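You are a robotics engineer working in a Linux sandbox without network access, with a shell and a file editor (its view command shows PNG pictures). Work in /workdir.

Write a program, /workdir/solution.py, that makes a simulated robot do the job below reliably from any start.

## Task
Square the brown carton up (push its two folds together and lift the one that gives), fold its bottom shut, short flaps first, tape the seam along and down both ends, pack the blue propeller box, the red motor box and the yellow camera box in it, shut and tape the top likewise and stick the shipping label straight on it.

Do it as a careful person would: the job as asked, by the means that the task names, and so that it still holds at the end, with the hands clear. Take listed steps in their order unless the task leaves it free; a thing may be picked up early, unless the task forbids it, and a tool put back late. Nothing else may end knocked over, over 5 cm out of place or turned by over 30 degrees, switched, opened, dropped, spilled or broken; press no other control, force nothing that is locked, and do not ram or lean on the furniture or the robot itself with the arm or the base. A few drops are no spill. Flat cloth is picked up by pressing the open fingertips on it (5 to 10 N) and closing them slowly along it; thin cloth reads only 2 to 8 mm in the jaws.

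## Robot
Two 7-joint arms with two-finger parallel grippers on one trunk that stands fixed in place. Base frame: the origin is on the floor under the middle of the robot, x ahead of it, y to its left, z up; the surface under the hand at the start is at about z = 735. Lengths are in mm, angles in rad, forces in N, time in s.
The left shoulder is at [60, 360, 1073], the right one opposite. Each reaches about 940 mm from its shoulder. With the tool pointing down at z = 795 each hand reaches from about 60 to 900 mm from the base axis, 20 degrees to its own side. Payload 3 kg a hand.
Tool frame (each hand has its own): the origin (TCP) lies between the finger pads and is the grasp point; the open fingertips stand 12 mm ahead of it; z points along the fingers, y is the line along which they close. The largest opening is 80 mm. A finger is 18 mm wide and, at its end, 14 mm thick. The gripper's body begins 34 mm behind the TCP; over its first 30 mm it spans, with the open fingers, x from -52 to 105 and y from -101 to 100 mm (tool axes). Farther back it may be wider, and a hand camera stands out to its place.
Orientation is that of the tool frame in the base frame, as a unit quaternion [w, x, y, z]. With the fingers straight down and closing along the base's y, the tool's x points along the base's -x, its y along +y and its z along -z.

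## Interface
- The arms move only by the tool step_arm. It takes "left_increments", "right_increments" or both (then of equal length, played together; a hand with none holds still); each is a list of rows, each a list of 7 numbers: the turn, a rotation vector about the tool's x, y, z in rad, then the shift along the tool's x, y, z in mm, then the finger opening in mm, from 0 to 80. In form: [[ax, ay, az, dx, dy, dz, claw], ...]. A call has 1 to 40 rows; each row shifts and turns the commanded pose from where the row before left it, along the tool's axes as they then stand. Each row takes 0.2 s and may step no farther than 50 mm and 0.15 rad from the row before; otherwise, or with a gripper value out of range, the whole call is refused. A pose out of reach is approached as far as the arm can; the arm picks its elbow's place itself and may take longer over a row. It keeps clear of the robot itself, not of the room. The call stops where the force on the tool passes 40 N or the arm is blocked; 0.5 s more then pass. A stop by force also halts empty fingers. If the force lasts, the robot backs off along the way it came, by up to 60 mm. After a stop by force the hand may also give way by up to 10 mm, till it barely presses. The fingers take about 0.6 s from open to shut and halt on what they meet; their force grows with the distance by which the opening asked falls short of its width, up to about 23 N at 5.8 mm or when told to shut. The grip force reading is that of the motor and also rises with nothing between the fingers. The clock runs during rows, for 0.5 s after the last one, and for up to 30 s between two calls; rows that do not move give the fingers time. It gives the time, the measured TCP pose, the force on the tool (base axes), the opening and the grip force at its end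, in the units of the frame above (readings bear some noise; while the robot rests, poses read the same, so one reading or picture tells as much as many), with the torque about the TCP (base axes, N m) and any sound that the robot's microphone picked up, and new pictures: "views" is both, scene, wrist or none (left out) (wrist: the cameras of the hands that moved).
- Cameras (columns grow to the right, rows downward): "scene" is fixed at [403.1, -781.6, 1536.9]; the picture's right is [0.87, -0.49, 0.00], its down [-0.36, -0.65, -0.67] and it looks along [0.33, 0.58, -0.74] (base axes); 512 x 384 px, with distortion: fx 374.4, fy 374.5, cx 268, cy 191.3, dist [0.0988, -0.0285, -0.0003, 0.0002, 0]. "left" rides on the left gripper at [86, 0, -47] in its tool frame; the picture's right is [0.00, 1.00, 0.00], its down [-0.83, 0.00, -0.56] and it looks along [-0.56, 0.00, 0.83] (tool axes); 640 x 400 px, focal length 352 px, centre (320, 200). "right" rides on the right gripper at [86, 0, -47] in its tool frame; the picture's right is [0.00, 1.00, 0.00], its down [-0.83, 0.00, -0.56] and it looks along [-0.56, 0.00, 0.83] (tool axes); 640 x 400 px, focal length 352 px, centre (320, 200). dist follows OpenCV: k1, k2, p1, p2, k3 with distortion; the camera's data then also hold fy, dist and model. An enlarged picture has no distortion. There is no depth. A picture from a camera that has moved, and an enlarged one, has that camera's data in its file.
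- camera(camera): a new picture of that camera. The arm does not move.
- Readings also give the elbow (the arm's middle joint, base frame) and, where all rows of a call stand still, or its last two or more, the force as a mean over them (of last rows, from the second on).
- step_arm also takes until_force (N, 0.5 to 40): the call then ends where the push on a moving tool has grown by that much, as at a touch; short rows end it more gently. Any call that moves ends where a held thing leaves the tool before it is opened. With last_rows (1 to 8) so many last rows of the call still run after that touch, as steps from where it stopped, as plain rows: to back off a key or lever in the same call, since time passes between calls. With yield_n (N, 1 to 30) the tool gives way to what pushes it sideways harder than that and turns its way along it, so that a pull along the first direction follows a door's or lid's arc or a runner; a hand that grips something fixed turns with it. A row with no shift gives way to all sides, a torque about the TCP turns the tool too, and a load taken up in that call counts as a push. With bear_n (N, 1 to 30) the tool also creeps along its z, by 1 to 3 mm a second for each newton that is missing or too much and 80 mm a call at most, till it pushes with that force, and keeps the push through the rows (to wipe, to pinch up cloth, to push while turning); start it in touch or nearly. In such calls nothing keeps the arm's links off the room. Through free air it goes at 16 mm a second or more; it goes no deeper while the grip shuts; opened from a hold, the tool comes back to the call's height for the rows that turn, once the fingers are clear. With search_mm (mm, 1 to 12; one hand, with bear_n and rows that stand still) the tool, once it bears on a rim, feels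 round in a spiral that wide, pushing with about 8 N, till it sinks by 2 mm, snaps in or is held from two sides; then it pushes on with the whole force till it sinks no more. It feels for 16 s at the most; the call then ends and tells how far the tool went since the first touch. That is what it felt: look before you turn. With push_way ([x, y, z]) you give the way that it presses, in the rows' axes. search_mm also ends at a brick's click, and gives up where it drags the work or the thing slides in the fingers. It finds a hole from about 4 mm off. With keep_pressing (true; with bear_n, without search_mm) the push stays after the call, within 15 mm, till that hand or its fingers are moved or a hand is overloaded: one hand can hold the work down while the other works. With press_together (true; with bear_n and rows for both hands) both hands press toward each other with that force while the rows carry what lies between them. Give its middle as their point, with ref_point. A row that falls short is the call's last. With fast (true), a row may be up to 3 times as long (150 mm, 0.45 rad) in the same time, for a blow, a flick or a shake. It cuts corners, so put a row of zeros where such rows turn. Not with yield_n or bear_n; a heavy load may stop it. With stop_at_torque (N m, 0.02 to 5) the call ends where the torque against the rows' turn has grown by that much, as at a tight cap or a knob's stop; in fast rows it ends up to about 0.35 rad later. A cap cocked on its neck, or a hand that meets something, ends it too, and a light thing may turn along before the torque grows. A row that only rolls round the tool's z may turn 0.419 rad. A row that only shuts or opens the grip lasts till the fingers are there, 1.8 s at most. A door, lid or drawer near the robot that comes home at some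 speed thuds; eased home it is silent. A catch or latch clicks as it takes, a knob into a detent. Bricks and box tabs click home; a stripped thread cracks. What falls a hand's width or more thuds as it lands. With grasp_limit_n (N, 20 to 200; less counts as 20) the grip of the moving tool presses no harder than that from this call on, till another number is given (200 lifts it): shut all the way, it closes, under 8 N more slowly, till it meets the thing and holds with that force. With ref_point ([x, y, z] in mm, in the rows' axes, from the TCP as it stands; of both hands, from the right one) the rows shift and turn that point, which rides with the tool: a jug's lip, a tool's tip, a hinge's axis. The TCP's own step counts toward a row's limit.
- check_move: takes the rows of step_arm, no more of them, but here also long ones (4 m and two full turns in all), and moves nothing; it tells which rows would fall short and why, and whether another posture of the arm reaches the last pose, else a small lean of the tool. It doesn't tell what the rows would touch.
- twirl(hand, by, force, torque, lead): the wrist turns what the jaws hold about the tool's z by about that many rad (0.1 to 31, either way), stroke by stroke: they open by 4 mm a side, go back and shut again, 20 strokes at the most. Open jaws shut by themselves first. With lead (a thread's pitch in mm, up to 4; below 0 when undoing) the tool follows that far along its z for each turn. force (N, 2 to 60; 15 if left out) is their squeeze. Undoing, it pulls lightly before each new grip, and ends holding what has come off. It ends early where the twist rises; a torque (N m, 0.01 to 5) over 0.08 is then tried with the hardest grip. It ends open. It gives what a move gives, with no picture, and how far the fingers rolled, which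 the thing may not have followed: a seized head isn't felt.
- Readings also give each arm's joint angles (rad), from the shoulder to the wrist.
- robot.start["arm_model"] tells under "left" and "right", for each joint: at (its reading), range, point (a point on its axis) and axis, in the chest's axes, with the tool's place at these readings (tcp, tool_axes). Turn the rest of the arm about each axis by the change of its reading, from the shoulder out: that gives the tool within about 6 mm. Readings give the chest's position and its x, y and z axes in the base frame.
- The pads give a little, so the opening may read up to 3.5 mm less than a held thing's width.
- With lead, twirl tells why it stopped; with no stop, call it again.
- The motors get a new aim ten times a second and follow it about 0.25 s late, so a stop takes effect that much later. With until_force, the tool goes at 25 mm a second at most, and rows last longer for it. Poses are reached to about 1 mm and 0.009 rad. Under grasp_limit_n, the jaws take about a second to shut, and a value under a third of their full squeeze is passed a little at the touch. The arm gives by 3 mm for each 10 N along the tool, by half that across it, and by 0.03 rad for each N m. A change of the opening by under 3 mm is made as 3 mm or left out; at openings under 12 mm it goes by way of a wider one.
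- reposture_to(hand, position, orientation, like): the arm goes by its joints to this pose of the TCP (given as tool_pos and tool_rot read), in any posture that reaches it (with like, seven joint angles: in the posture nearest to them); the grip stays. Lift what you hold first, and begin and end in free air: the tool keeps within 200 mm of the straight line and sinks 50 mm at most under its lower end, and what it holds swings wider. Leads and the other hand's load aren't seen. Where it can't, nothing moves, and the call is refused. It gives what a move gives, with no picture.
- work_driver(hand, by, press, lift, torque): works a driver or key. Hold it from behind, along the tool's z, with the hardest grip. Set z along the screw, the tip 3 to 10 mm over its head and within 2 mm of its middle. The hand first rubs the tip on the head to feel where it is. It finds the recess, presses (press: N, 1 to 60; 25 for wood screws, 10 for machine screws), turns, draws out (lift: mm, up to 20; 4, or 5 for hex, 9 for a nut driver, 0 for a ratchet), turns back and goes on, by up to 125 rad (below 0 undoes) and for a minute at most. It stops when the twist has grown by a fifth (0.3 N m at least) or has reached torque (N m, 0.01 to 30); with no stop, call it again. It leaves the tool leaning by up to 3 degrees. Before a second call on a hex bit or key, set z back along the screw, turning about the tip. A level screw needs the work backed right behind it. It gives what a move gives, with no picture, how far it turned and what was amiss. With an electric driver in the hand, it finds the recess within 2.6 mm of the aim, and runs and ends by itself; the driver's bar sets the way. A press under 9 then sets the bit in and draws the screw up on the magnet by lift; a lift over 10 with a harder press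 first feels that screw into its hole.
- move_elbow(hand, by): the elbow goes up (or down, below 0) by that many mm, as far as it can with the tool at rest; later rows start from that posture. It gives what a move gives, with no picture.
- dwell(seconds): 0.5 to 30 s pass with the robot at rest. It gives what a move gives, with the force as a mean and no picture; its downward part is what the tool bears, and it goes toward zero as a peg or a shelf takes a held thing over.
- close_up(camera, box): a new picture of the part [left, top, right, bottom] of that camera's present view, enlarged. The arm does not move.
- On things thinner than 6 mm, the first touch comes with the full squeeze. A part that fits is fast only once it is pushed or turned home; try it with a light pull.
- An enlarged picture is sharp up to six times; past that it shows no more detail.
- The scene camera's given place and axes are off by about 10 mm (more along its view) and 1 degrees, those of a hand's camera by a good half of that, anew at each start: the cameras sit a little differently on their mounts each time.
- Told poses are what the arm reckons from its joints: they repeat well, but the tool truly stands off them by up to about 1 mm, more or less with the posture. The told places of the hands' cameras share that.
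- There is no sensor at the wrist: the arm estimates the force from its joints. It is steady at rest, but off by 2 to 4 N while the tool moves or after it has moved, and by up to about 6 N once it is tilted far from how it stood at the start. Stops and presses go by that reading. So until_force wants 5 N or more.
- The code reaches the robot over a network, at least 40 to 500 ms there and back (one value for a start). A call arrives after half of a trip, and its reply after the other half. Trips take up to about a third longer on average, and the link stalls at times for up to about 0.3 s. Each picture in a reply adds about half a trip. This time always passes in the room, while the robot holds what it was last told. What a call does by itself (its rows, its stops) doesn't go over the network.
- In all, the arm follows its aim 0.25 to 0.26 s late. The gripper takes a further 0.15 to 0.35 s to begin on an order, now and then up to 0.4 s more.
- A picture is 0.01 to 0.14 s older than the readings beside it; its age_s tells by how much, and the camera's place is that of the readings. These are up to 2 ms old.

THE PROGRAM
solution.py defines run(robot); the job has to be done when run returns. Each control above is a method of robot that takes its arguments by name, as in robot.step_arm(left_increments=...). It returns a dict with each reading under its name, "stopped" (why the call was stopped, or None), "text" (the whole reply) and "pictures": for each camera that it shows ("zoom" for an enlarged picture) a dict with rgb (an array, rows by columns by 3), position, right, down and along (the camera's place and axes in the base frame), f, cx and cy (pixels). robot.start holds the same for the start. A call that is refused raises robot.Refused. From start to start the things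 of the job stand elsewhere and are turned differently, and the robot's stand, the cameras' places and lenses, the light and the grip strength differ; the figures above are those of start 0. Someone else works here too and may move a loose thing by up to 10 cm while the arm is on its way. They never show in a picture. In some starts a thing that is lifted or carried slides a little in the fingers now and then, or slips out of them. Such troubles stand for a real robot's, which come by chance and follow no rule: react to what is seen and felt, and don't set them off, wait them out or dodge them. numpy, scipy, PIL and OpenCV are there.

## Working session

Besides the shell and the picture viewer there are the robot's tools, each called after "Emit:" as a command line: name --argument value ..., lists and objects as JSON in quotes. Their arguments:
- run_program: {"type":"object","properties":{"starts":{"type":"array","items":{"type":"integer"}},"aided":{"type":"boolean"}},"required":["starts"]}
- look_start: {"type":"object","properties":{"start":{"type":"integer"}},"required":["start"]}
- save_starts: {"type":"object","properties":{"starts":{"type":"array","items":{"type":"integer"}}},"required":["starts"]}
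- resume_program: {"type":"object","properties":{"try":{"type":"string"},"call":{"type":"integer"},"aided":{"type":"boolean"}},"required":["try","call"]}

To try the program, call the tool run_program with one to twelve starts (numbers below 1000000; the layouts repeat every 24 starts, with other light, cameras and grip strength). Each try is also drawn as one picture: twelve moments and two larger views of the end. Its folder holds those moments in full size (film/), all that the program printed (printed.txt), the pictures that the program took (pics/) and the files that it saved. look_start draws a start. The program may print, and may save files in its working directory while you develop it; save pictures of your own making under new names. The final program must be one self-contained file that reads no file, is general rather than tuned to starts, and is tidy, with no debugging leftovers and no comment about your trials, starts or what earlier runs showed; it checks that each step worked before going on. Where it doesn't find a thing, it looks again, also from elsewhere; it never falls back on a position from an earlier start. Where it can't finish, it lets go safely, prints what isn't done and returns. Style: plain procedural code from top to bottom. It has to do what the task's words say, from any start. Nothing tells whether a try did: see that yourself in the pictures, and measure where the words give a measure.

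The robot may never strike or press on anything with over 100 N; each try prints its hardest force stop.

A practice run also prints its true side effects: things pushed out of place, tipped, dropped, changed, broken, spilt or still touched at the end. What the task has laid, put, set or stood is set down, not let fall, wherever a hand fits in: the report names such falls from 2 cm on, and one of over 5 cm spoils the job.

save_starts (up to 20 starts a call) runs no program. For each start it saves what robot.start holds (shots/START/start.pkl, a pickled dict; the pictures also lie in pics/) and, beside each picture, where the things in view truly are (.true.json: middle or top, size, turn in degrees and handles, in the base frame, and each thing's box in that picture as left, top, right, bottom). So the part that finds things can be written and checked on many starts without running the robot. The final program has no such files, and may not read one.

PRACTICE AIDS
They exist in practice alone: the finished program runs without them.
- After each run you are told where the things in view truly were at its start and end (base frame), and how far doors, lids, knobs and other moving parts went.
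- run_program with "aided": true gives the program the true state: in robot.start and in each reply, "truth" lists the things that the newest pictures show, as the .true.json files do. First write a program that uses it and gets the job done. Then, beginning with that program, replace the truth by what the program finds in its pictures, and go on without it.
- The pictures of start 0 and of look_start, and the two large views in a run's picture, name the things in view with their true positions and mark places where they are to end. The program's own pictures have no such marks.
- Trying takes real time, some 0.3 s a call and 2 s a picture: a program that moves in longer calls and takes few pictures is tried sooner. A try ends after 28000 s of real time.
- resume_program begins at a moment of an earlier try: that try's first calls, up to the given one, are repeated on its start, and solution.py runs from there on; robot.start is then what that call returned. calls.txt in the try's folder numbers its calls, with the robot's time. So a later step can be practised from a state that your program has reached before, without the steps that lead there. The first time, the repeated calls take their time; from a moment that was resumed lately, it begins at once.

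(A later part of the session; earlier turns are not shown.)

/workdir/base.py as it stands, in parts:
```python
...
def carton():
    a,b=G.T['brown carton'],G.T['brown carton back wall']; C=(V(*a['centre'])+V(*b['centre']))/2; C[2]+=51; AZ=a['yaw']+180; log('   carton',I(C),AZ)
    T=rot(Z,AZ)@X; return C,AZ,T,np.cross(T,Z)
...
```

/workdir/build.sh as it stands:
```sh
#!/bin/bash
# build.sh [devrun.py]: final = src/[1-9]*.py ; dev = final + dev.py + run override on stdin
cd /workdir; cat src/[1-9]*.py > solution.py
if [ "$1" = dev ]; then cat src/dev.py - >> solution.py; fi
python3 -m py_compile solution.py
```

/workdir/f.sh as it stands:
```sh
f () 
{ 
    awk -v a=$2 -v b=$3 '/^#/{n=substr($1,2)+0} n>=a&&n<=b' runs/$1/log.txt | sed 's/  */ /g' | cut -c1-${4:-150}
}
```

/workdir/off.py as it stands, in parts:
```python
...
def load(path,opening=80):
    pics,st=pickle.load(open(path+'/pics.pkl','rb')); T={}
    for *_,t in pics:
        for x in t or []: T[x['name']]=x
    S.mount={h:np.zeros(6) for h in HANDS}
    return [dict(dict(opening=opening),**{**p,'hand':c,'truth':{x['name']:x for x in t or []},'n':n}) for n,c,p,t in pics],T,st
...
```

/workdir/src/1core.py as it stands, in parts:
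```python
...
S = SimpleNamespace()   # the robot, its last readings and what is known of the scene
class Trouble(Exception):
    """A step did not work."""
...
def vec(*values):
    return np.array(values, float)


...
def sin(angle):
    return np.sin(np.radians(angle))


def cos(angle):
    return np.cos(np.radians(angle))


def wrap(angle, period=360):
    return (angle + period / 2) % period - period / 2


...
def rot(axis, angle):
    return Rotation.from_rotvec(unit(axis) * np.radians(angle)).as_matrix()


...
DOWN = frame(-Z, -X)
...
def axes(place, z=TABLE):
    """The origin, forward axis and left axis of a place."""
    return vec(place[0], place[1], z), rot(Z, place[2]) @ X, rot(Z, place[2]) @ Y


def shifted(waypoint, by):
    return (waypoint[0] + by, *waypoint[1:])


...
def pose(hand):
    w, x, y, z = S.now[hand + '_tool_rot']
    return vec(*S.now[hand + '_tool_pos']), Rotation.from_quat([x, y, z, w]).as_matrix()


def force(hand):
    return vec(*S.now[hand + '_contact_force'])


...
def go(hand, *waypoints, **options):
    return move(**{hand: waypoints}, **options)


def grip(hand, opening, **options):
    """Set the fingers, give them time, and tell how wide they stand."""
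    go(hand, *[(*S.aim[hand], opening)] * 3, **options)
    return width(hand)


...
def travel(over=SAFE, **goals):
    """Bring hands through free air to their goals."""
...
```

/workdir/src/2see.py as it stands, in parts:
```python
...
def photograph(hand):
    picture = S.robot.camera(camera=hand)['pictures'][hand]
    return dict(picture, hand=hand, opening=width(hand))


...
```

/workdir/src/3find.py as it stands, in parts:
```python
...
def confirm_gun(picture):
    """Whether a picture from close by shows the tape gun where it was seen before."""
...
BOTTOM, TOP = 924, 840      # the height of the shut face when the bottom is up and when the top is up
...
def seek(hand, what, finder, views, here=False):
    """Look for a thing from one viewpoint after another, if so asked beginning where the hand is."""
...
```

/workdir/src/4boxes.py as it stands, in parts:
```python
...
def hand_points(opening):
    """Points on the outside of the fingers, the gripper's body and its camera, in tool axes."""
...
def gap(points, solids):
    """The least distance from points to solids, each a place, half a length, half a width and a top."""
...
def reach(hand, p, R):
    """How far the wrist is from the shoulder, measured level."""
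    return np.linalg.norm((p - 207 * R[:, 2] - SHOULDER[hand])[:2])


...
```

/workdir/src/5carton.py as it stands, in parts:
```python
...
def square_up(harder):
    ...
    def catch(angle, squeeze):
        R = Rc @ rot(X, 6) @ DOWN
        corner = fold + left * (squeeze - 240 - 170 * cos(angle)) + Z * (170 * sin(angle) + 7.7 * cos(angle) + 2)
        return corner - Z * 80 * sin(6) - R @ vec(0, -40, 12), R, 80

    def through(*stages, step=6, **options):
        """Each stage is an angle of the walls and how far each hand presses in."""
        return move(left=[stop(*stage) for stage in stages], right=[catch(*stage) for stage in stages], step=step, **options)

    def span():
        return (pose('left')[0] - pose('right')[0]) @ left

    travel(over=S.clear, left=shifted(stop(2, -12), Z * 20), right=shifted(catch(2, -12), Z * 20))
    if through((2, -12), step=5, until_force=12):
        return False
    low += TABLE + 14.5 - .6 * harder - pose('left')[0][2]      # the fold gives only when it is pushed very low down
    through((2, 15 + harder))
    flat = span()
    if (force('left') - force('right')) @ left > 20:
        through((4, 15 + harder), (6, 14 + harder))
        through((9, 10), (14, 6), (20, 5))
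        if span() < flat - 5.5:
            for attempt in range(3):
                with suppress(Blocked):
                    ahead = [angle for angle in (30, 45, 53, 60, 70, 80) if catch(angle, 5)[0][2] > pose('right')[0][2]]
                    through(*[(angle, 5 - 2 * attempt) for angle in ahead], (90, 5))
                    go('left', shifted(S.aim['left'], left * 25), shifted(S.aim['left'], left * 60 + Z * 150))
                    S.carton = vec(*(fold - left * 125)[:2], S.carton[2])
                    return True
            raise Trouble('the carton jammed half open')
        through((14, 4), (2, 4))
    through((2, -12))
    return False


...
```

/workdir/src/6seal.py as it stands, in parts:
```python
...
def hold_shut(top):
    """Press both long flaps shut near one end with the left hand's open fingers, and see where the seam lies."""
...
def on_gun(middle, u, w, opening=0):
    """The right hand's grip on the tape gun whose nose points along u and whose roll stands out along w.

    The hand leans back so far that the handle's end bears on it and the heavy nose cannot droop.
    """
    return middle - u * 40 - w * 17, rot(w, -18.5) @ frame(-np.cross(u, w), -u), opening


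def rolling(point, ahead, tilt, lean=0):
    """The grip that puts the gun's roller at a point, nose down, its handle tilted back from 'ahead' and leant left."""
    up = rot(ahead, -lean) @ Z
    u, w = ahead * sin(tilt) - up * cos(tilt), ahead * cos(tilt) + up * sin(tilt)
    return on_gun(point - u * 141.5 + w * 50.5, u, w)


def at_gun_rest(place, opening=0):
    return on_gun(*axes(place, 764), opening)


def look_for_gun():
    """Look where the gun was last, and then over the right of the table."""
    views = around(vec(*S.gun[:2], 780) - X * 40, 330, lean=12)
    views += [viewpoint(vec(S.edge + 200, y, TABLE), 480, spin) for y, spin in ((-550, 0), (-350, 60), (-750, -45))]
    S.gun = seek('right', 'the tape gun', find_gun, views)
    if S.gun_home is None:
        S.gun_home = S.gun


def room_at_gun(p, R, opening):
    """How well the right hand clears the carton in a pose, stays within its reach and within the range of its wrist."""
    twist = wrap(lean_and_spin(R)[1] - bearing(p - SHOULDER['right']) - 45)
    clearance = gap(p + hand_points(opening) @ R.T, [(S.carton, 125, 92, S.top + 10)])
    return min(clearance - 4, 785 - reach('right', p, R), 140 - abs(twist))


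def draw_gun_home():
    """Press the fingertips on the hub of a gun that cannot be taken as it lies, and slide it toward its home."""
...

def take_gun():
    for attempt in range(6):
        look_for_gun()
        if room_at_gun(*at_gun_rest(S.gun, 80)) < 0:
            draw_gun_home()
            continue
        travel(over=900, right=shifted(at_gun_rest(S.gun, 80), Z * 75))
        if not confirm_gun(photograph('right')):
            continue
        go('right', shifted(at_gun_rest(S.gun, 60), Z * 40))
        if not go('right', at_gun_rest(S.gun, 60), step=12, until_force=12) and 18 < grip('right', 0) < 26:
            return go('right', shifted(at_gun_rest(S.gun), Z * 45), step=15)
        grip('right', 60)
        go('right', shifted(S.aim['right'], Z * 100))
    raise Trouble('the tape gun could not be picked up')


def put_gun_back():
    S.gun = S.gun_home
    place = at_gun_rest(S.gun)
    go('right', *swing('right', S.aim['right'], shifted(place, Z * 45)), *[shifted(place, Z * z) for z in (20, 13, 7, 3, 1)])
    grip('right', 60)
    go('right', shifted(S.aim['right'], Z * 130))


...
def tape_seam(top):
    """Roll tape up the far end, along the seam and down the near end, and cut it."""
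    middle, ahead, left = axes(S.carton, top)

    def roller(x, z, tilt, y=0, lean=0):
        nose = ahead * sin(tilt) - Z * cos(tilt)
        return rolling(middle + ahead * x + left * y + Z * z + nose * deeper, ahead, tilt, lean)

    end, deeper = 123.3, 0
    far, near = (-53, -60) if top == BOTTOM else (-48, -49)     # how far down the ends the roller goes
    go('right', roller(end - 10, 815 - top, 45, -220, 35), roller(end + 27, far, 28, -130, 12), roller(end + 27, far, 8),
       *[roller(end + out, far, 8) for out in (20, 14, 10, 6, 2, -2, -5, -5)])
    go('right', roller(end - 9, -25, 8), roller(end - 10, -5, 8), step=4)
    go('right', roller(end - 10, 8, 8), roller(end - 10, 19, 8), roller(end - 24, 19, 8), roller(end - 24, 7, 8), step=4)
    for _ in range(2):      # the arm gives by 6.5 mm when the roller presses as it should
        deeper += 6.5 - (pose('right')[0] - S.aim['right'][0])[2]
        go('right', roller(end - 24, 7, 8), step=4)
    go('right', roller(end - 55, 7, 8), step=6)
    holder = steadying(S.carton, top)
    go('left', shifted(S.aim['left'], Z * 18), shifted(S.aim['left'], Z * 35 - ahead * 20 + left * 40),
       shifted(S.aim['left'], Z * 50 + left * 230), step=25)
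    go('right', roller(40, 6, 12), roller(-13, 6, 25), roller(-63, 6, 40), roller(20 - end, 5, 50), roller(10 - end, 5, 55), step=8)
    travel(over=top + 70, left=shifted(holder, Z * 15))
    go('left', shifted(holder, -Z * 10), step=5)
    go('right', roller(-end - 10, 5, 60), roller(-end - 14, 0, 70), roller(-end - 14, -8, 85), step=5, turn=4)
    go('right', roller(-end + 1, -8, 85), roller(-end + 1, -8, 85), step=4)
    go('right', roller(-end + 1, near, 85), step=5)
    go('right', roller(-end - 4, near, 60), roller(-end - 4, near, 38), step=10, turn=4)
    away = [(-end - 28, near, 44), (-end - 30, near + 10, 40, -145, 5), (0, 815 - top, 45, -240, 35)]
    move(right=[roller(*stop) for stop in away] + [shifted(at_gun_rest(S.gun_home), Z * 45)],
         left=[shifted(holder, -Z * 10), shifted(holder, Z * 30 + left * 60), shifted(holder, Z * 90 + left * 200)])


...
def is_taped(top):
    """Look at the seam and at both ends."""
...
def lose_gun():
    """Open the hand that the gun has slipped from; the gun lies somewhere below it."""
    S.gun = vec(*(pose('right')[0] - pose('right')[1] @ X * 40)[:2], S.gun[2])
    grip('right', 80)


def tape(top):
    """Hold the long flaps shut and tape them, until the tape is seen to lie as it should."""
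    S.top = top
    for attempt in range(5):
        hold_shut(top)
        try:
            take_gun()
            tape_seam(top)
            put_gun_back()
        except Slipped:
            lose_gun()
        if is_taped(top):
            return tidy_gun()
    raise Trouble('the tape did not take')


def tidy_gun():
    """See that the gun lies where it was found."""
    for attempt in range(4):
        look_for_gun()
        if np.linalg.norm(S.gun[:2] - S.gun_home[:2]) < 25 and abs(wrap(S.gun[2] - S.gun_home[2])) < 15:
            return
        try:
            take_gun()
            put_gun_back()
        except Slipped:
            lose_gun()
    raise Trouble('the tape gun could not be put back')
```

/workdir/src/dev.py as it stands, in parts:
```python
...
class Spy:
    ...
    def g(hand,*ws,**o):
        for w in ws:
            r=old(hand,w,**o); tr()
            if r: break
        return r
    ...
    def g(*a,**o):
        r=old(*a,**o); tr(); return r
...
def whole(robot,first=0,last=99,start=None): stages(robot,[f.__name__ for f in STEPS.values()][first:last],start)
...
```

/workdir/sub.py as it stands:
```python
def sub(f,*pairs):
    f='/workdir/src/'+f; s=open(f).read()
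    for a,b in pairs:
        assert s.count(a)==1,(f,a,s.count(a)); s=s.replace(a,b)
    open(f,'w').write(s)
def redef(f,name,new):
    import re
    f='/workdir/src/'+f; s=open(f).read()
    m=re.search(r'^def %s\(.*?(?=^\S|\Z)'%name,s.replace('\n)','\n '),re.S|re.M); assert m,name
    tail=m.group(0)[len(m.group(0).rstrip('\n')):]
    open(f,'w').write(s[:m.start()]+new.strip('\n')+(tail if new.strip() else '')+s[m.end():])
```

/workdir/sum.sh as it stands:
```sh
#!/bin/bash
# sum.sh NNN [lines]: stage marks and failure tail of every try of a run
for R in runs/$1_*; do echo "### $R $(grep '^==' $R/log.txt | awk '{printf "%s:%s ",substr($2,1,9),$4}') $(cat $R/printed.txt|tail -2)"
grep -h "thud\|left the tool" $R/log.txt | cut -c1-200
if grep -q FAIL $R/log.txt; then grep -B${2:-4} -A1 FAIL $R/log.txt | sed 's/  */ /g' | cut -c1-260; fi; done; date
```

View /workdir/v/c.png

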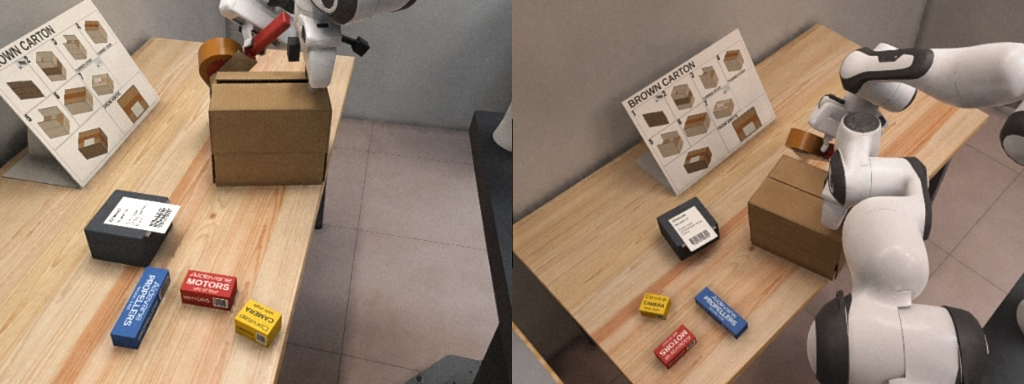

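```bash
cd /workdir; . f.sh; f 088_start12 133 161 130; cat > /tmp/g.py <<'E'
exec(open('/workdir/off.py').read())
G=np.array([(u,w,s) for u,w in [(141.5+12*cos(a),-50.5+12*sin(a)) for a in range(0,360,45)]+[(35.5+53.5*cos(a),9+53.5*sin(a)) for a in range(0,360,20)]+[(u,w) for u in range(40,141,20) for w in(-20,-45)] for s in(-29,0,29)]+[(u,w,s) for u in range(-153,0,12) for w in(-27,-7) for s in(-15,15)])
p0,R0,_=on_gun(vec(0,0,0),X,Y); Gt=(G-p0)@R0
from scipy.spatial import cKDTree
HP=np.array([(x,y,z) for x in(-19,19) for y in np.linspace(-102,102,15) for z in np.linspace(-34,-100,5)]+[(50*cos(a),50*sin(a),z) for a in range(0,360,20) for z in range(-112,-300,-20)]+[tuple(p) for p in hand_points(40)]+[(x,y,z) for x in(-25,25) for y in(-95,95) for z in(-130,-160,-190)])
def check(fin,fout):
  for r in ['runs/087_start%d'%k for k in(10,13,9,20)]:
    P,T,st=load(r); C=st['standing']; gun=st.get('gun_home'); gun=st['gun'] if gun is None else gun; o=[]
    for top in(BOTTOM,TOP):
        middle,ahead,left=axes(C,top); end=123.3; far,near=(-53,-60) if top==BOTTOM else (-48,-49)
        def roller(x,z,t,y=0,l=0): return rolling(middle+ahead*x+left*y+Z*z,ahead,t,l)
        rest_=shifted(at_gun_rest(gun),Z*45); L=cKDTree(middle-ahead*85+Z*11+HP@(rot(Z,C[2])@DOWN).T)
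        for k,W in enumerate(([rest_]+[roller(*s) for s in fin(end,far,top)],[roller(*s) for s in fout(end,near,top)]+[rest_])):
            zt=gc=hc=gl=hl=1e9; n=[]; xm=0; rm=0
            for a,b in zip(W,W[1:]):
                rv=Rotation.from_matrix(a[1].T@b[1]).as_rotvec(); n.append(int(np.ceil(max(np.linalg.norm(b[0]-a[0])/45,np.degrees(np.linalg.norm(rv))/8))))
                for t in np.linspace(0,1,15):
                    p=a[0]+(b[0]-a[0])*t; R=a[1]@Rotation.from_rotvec(rv*t).as_matrix(); g=p+Gt@R.T; h=p+HP@R.T
                    zt=min(zt,g[:,2].min()-735,h[:,2].min()-735); gc=min(gc,gap(g,[(C,123,88,top)])); hc=min(hc,gap(h,[(C,123,88,top)])); xm=max(xm,g[:,0].max()); rm=max(rm,reach('right',p,R))
                    gl=min(gl,L.query(g)[0].min()); hl=min(hl,L.query(h)[0].min())
            o.append('z%d g%d h%d %s %s'%(zt,gc,hc,'gL%d hL%d'%(gl,hl) if k==0 else '',n))
    print(r[9:],*o,sep=' | ')
check(lambda e,f,t:[(e-10,815-t,45,-220,35),(e+27,f,28,-130,12),(e+27,f,8)],lambda e,n,t:[(-e-28,n,44),(-e-30,n+10,40,-145,5),(0,815-t,45,-240,35)])
print()
check(lambda e,f,t:[(e,815-t,42,-300,22),(e+30,f,22,-155,4),(e+30,f,8)],lambda e,n,t:[(-e-28,n,44),(-e-32,n+10,40,-160,0),(20,815-t,42,-300,22)])
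E
python3 /tmp/g.py
```

```text
#133 r(622,-678,808) e(2,0,0) F(1,0,-6) g22 M-0.05 gf34 
#134 r(641,-299,938) e(-61,-172,-117) F(-1,0,-2) g0 stopped in row 10 (right hand): the held thing left the tool; the commanded po
#135 r(641,-300,938) e(0,0,0) F(-1,0,-2) g80 
#136 l(418,299,1097) e(-2,-1,7) F(0,1,1) g80 r(651,-344,1166) e(0,0,0) F(0,0,0) g80 
#137 l(420,300,1090) e(0,0,0) F(0,1,0) g80 
 look q0.60 n1 (584,-174,21) err (0,1,-1)
#140 r(731,-119,981) e(-1,0,-1) F(1,0,-1) g80 
#142 r(453,-224,1007) e(0,-1,0) F(0,0,1) g80 
#144 r(648,-346,1165) e(0,1,-1) F(0,0,0) g80 
#145 l(420,300,1090) e(0,0,0) F(0,0,0) g80 
#146 l(466,-100,1076) e(46,-400,-14) F(0,1,-1) g80 
 look q0.60 n1 (583,-174,21) err (0,1,-1)
#148 l(504,-206,1017) e(0,-1,1) F(0,1,0) g80 
#149 l(504,-207,959) e(0,-2,1) F(-1,1,2) g40 
#150 l(504,-208,936) e(0,-3,9) F(-1,1,15) g39 
 look q0.73 n1 (584,-175,21) err (0,1,-1)
#152 r(566,-327,1120) e(55,-14,121) F(0,0,0) g80 
#154 r(566,-327,1120) e(33,-85,121) F(0,0,0) g80 
#156 r(533,-384,999) e(-1,0,0) F(0,0,-1) g80 
#158 r(693,-292,890) e(1,-1,60) F(0,0,-1) g40 the right forearm leant on something, up to 13 N
#159 r(520,-520,1089) e(0,0,-1) F(1,0,0) g40 the right forearm leant on something, up to 13 N
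#160 r(520,-520,1089) e(0,0,-1) F(0,0,0) g40 
#161 r(664,-258,1065) e(144,262,-25) F(4,-1,3) g40 stopped (left hand): the force on the tool passed its limit at 40 N (the readin
FAIL Blocked('a hand ran into something') [('tape_bottom', 1611), ('tape', 1336), ('take_gun', 1221), ('draw_gun_home', 1212), ('t
 q [ 0.89 0.67 0.02 1.44 -0.02 1.03 1.29] [-0.06 0.31 0.41 1.7 -0.58 1.38 -0.54]
 snap s01
 T bbF=90 fbF=90 lbF=90
start10 | z44 g3 h31 gL2 hL2 [8, 4, 3] | z44 g7 h47  [3, 4, 8] | z38 g4 h85 gL4 hL11 [8, 4, 3] | z44 g7 h99  [3, 4, 8]
start13 | z45 g3 h31 gL1 hL2 [9, 4, 3] | z45 g7 h47  [3, 4, 9] | z38 g4 h85 gL6 hL4 [9, 4, 3] | z44 g7 h99  [3, 4, 9]
start9 | z43 g3 h31 gL2 hL2 [8, 4, 3] | z43 g7 h47  [3, 4, 8] | z38 g4 h85 gL3 hL9 [8, 4, 3] | z43 g7 h99  [3, 4, 8]
start20 | z39 g3 h31 gL2 hL2 [7, 4, 3] | z39 g7 h47  [3, 4, 7] | z38 g4 h85 gL6 hL11 [7, 4, 3] | z39 g7 h99  [3, 4, 7]

start10 | z39 g16 h95 gL87 hL90 [10, 4, 4] | z39 g7 h123  [4, 5, 10] | z39 g18 h100 gL87 hL89 [10, 4, 4] | z39 g7 h130  [4, 5, 10]
start13 | z45 g16 h95 gL87 hL90 [11, 4, 4] | z45 g7 h123  [4, 5, 11] | z42 g18 h100 gL87 hL89 [11, 4, 4] | z44 g7 h130  [4, 5, 11]
start9 | z38 g16 h95 gL87 hL90 [10, 4, 4] | z38 g7 h123  [4, 5, 10] | z38 g18 h100 gL87 hL89 [10, 4, 4] | z38 g7 h130  [4, 5, 10]
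start20 | z34 g16 h95 gL87 hL90 [9, 4, 4] | z34 g7 h123  [4, 5, 9] | z34 g18 h100 gL87 hL89 [9, 4, 4] | z34 g7 h130  [4, 5, 9]
```

```bash
cd /workdir; python3 - <<'E'
from sub import *
sub('5carton.py',("""    through((2, 15 + harder))
    flat = span()
    if (force('left') - force('right')) @ left > 20:
        through((4, 15 + harder), (6, 14 + harder))
        through((9, 10), (14, 6), (20, 5))
        if span() < flat - 5.5:
            for attempt in range(3):
                with suppress(Blocked):
                    ahead = [angle for angle in (30, 45, 53, 60, 70, 80) if catch(angle, 5)[0][2] > pose('right')[0][2]]
                    through(*[(angle, 5 - 2 * attempt) for angle in ahead], (90, 5))
                    go('left', shifted(S.aim['left'], left * 25), shifted(S.aim['left'], left * 60 + Z * 150))
                    S.carton = vec(*(fold - left * 125)[:2], S.carton[2])
                    return True
            raise Trouble('the carton jammed half open')
        through((14, 4), (2, 4))
    through((2, -12))
    return False
""","""    if not gives():
        through((2, 3), (2, -12))
        return False
    for attempt in range(3):
        with suppress(Blocked):
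            ahead = [angle for angle in (30, 45, 53, 60, 70, 80) if catch(angle, 5)[0][2] > pose('right')[0][2]]
            through(*[(angle, 5 - 2 * attempt) for angle in ahead], (90, 5))
            go('left', shifted(S.aim['left'], left * 25), shifted(S.aim['left'], left * 60 + Z * 150))
            S.carton = vec(*(fold - left * 125)[:2], S.carton[2])
            return True
    raise Trouble('the carton jammed half open')
"""),
("""    def span():
        return (pose('left')[0] - pose('right')[0]) @ left
""","""    def gives():
        \"\"\"Push with about 29 N and lift the right fold; the hands come closer if the carton opens.\"\"\"
        with suppress(Blocked):
            through((2, 11))
            push, flat = (force('left') - force('right')) @ left / 2, (pose('left')[0] - pose('right')[0]) @ left
            if push > 10:
                full = min(1 + 10 * (29 + 1.5 * harder) / push, 19)
                through((2, full - 2), (2, full), (4, full), (6, full - 1))
                through((9, 10), (14, 6), (20, 5))
                return (pose('left')[0] - pose('right')[0]) @ left < flat - 5.5
        return False
"""))
sub('6seal.py',("roller(end - 10, 815 - top, 45, -220, 35), roller(end + 27, far, 28, -130, 12), roller(end + 27, far, 8),","roller(end, 815 - top, 42, -300, 22), roller(end + 30, far, 22, -155, 4), roller(end + 30, far, 8),"),
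("(20, 14, 10, 6, 2, -2, -5, -5)","(22, 16, 12, 8, 4, 0, -3, -5, -5)"),
("[(-end - 28, near, 44), (-end - 30, near + 10, 40, -145, 5), (0, 815 - top, 45, -240, 35)]","[(-end - 30, near, 44), (-end - 36, near + 10, 40, -160), (20, 815 - top, 42, -300, 22)]"),
("""    S.gun = seek('right', 'the tape gun', find_gun, views)
    if S.gun_home is None:
        S.gun_home = S.gun
""","""    S.gun = seek('right', 'the tape gun', find_gun, views)
"""))
redef('6seal.py','take_gun','''
def take_gun():
    """Pick the gun up by its handle; False if the hand does not get at it where it lies."""
    for attempt in range(4):
        if room_at_gun(*at_gun_rest(S.gun, 80)) < 0:
            return False
        travel(over=900, right=shifted(at_gun_rest(S.gun, 80), Z * 75))
        if confirm_gun(photograph('right')):
            go('right', shifted(at_gun_rest(S.gun, 60), Z * 40))
            if not go('right', at_gun_rest(S.gun, 60), step=12, until_force=12) and 18 < grip('right', 0) < 26:
                go('right', shifted(at_gun_rest(S.gun), Z * 45), step=15)
                return True
            grip('right', 60)
            go('right', shifted(S.aim['right'], Z * 100))
        look_for_gun()
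    raise Trouble('the tape gun could not be picked up')
''')
redef('6seal.py','tape','''
def tape(top):
    """Hold the long flaps shut and tape them, until the tape is seen to lie as it should."""
    S.top = top
    for attempt in range(5):
        hold_shut(top)
        look_for_gun()
        if S.gun_home is None:
            S.gun_home = S.gun
        try:
            if take_gun():
                tape_seam(top)
                put_gun_back()
        except Slipped:
            lose_gun()
        taped = is_taped(top)
        tidy_gun()
        if taped:
            return
    raise Trouble('the tape did not take')
''')
redef('6seal.py','tidy_gun','''
def tidy_gun():
    """See that the gun lies where it was found."""
    for attempt in range(7):
        look_for_gun()
        if np.linalg.norm(S.gun[:2] - S.gun_home[:2]) < 20 and abs(wrap(S.gun[2] - S.gun_home[2])) < 12:
            return
        try:
            put_gun_back() if take_gun() else draw_gun_home()
        except Slipped:
            lose_gun()
    raise Trouble('the tape gun could not be put back')
''')
E
./build.sh dev <<'E'
def run(robot): whole(robot)
E
```

```text
(no output)
```

Emit:
run_program --starts '[2,8]' --aided true

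```text
start 2: the program ran to its end; ended at 930 s after 377 calls; force stops 0; side effects: none; picture: runs/089_start2/film.png
truly, at the start (base frame, mm): brown carton middle [644.0, -67.0, 737.0], turned -102.0 degrees; blue propeller box middle [605.0, 216.0, 750.0], turned -162.0 degrees; brown carton inside top [600.0, -58.0, 823.0], turned -102.0 degrees; red motor box middle [745.0, 240.0, 752.0], turned 98.0 degrees; yellow camera box middle [720.0, 127.0, 752.0], turned -100.0 degrees; shipping label middle [827.0, 158.0, 810.0], turned -86.0 degrees; brown carton back wall middle [607.0, -233.0, 747.0], turned to 178.0 degrees (shut 90.0, open 0.0); brown carton back bottom flap middle [516.0, -213.0, 747.0], turned to 0.0 degrees (shut 90.0, open 0.0); brown carton right wall middle [600.0, -268.0, 740.0], turned to 2.0 degrees (shut 90.0, open 0.0); brown carton back top flap middle [699.0, -254.0, 747.0], turned to 0.0 degrees (shut 90.0, open 0.0); brown carton right bottom flap middle [512.0, -248.0, 740.0], turned to -0.0 degrees (shut 90.0, open 0.0); brown carton right top flap middle [687.0, -287.0, 740.0], turned to -0.0 degrees (shut 90.0, open 0.0); brown carton front bottom flap middle [552.0, -47.0, 737.0], turned to 0.0 degrees (shut 90.0, open 0.0); brown carton left wall middle [651.0, -33.0, 744.0], turned to 2.0 degrees (shut 90.0, open 0.0); brown carton front top flap middle [735.0, -88.0, 737.0], turned to 0.0 degrees (shut 90.0, open 0.0); brown carton left bottom flap middle [564.0, -14.0, 744.0], turned to 0.0 degrees (shut 90.0, open 0.0)
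truly, at the end (base frame, mm): brown carton middle [634.0, -197.0, 787.0], turned -159.0 degrees; shipping label middle [586.0, -73.0, 840.0], turned -69.0 degrees; red tape gun middle [698.0, -518.0, 764.0], turned 10.0 degrees
truly, parts that move: brown carton back wall turns from 90 (shut) to 0 (open) degrees: 178 at the start, 87.9 to 178 on the way, 92.3 at the end; brown carton back bottom flap turns from 90 (shut) to 0 (open) degrees: 0 at the start, -2.8 to 90.3 on the way, 90 at the end; brown carton right wall turns from 90 (shut) to 0 (open) degrees: 2 at the start, 2 to 92.1 on the way, 87.7 at the end; brown carton back top flap turns from 90 (shut) to 0 (open) degrees: 0 at the start, -95.3 to 90.4 on the way, 90.2 at the end; brown carton right bottom flap turns from 90 (shut) to 0 (open) degrees: -0 at the start, -0 to 170.6 on the way, 89.7 at the end; brown carton right top flap turns from 90 (shut) to 0 (open) degrees: -0 at the start, -0 to 161.3 on the way, 92.7 at the end; brown carton front bottom flap turns from 90 (shut) to 0 (open) degrees: 0 at the start, 0 to 90.3 on the way, 90 at the end; brown carton left wall turns from 90 (shut) to 0 (open) degrees: 2 at the start, 2 to 92.1 on the way, 87.7 at the end

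start 8: the program ran to its end; ended at 860 s after 364 calls; force stops 0; side effects: none; picture: runs/089_start8/film.png
truly, at the start (base frame, mm): brown carton middle [705.0, -70.0, 737.0], turned -90.0 degrees; blue propeller box middle [747.0, 333.0, 750.0], turned 92.0 degrees; brown carton inside top [660.0, -70.0, 823.0], turned -90.0 degrees; red motor box middle [651.0, 280.0, 752.0], turned -178.0 degrees; yellow camera box middle [554.0, 326.0, 752.0], turned -17.0 degrees; shipping label middle [805.0, 185.0, 810.0], turned -90.0 degrees; brown carton back bottom flap middle [611.0, -240.0, 747.0], turned to 0.0 degrees (shut 90.0, open 0.0); brown carton back wall middle [705.0, -240.0, 747.0], turned to 178.0 degrees (shut 90.0, open 0.0); brown carton front bottom flap middle [611.0, -70.0, 737.0], turned to 0.0 degrees (shut 90.0, open 0.0); brown carton left bottom flap middle [615.0, -35.0, 744.0], turned to 0.0 degrees (shut 90.0, open 0.0); brown carton left wall middle [705.0, -35.0, 744.0], turned to 2.0 degrees (shut 90.0, open 0.0); brown carton back top flap middle [799.0, -240.0, 747.0], turned to 0.0 degrees (shut 90.0, open 0.0); brown carton front top flap middle [799.0, -70.0, 737.0], turned to 0.0 degrees (shut 90.0, open 0.0); brown carton left top flap middle [795.0, -35.0, 744.0], turned to 0.0 degrees (shut 90.0, open 0.0); red tape gun middle [719.0, -488.0, 764.0], turned 5.0 degrees
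truly, at the end (base frame, mm): brown carton middle [662.0, -209.0, 787.0], turned -164.0 degrees; shipping label middle [626.0, -80.0, 840.0], turned -74.0 degrees; red tape gun middle [721.0, -486.0, 764.0], turned 5.0 degrees
truly, parts that move: brown carton back bottom flap turns from 90 (shut) to 0 (open) degrees: 0 at the start, -2.9 to 90.3 on the way, 90 at the end; brown carton back wall turns from 90 (shut) to 0 (open) degrees: 178 at the start, 88.1 to 178 on the way, 92.3 at the end; brown carton front bottom flap turns from 90 (shut) to 0 (open) degrees: 0 at the start, 0 to 90.3 on the way, 90 at the end; brown carton left bottom flap turns from 90 (shut) to 0 (open) degrees: 0 at the start, 0 to 172 on the way, 89.7 at the end; brown carton left wall turns from 90 (shut) to 0 (open) degrees: 2 at the start, 2 to 91.9 on the way, 87.7 at the end; brown carton back top flap turns from 90 (shut) to 0 (open) degrees: 0 at the start, -95.7 to 90.4 on the way, 90.2 at the end; brown carton front top flap turns from 90 (shut) to 0 (open) degrees: 0 at the start, -96.4 to 90.3 on the way, 90.3 at the end; brown carton left top flap turns from 90 (shut) to 0 (open) degrees: 0 at the start, 0 to 161.6 on the way, 91.5 at the end
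```

```bash
cd /workdir; ./sum.sh 089 200 | head -150; wc -l src/*.py
```

```text
### runs/089_start2 survey:10 clear_the:34 square_ca:59 fold_bott:92 tape_bott:140 open_top:175 pack_boxe:263 fold_top:295 tape_top:345 stick_lab:375 hands_cle:377  
### runs/089_start8 survey:10 clear_the:12 square_ca:36 fold_bott:71 tape_bott:146 open_top:182 pack_boxe:251 fold_top:283 tape_top:331 stick_lab:362 hands_cle:364  
#88 r(682,-507,809) e(0,0,0) F(0,1,1) g0 stopped in row 3 (right hand): the held thing left the tool; the commanded pose is now the 
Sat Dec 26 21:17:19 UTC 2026
  253 src/1core.py
  137 src/2see.py
  280 src/3find.py
  255 src/4boxes.py
  187 src/5carton.py
  250 src/6seal.py
  136 src/7pack.py
   97 src/8label.py
   62 src/9run.py
  151 src/dev.py
 1808 total
```

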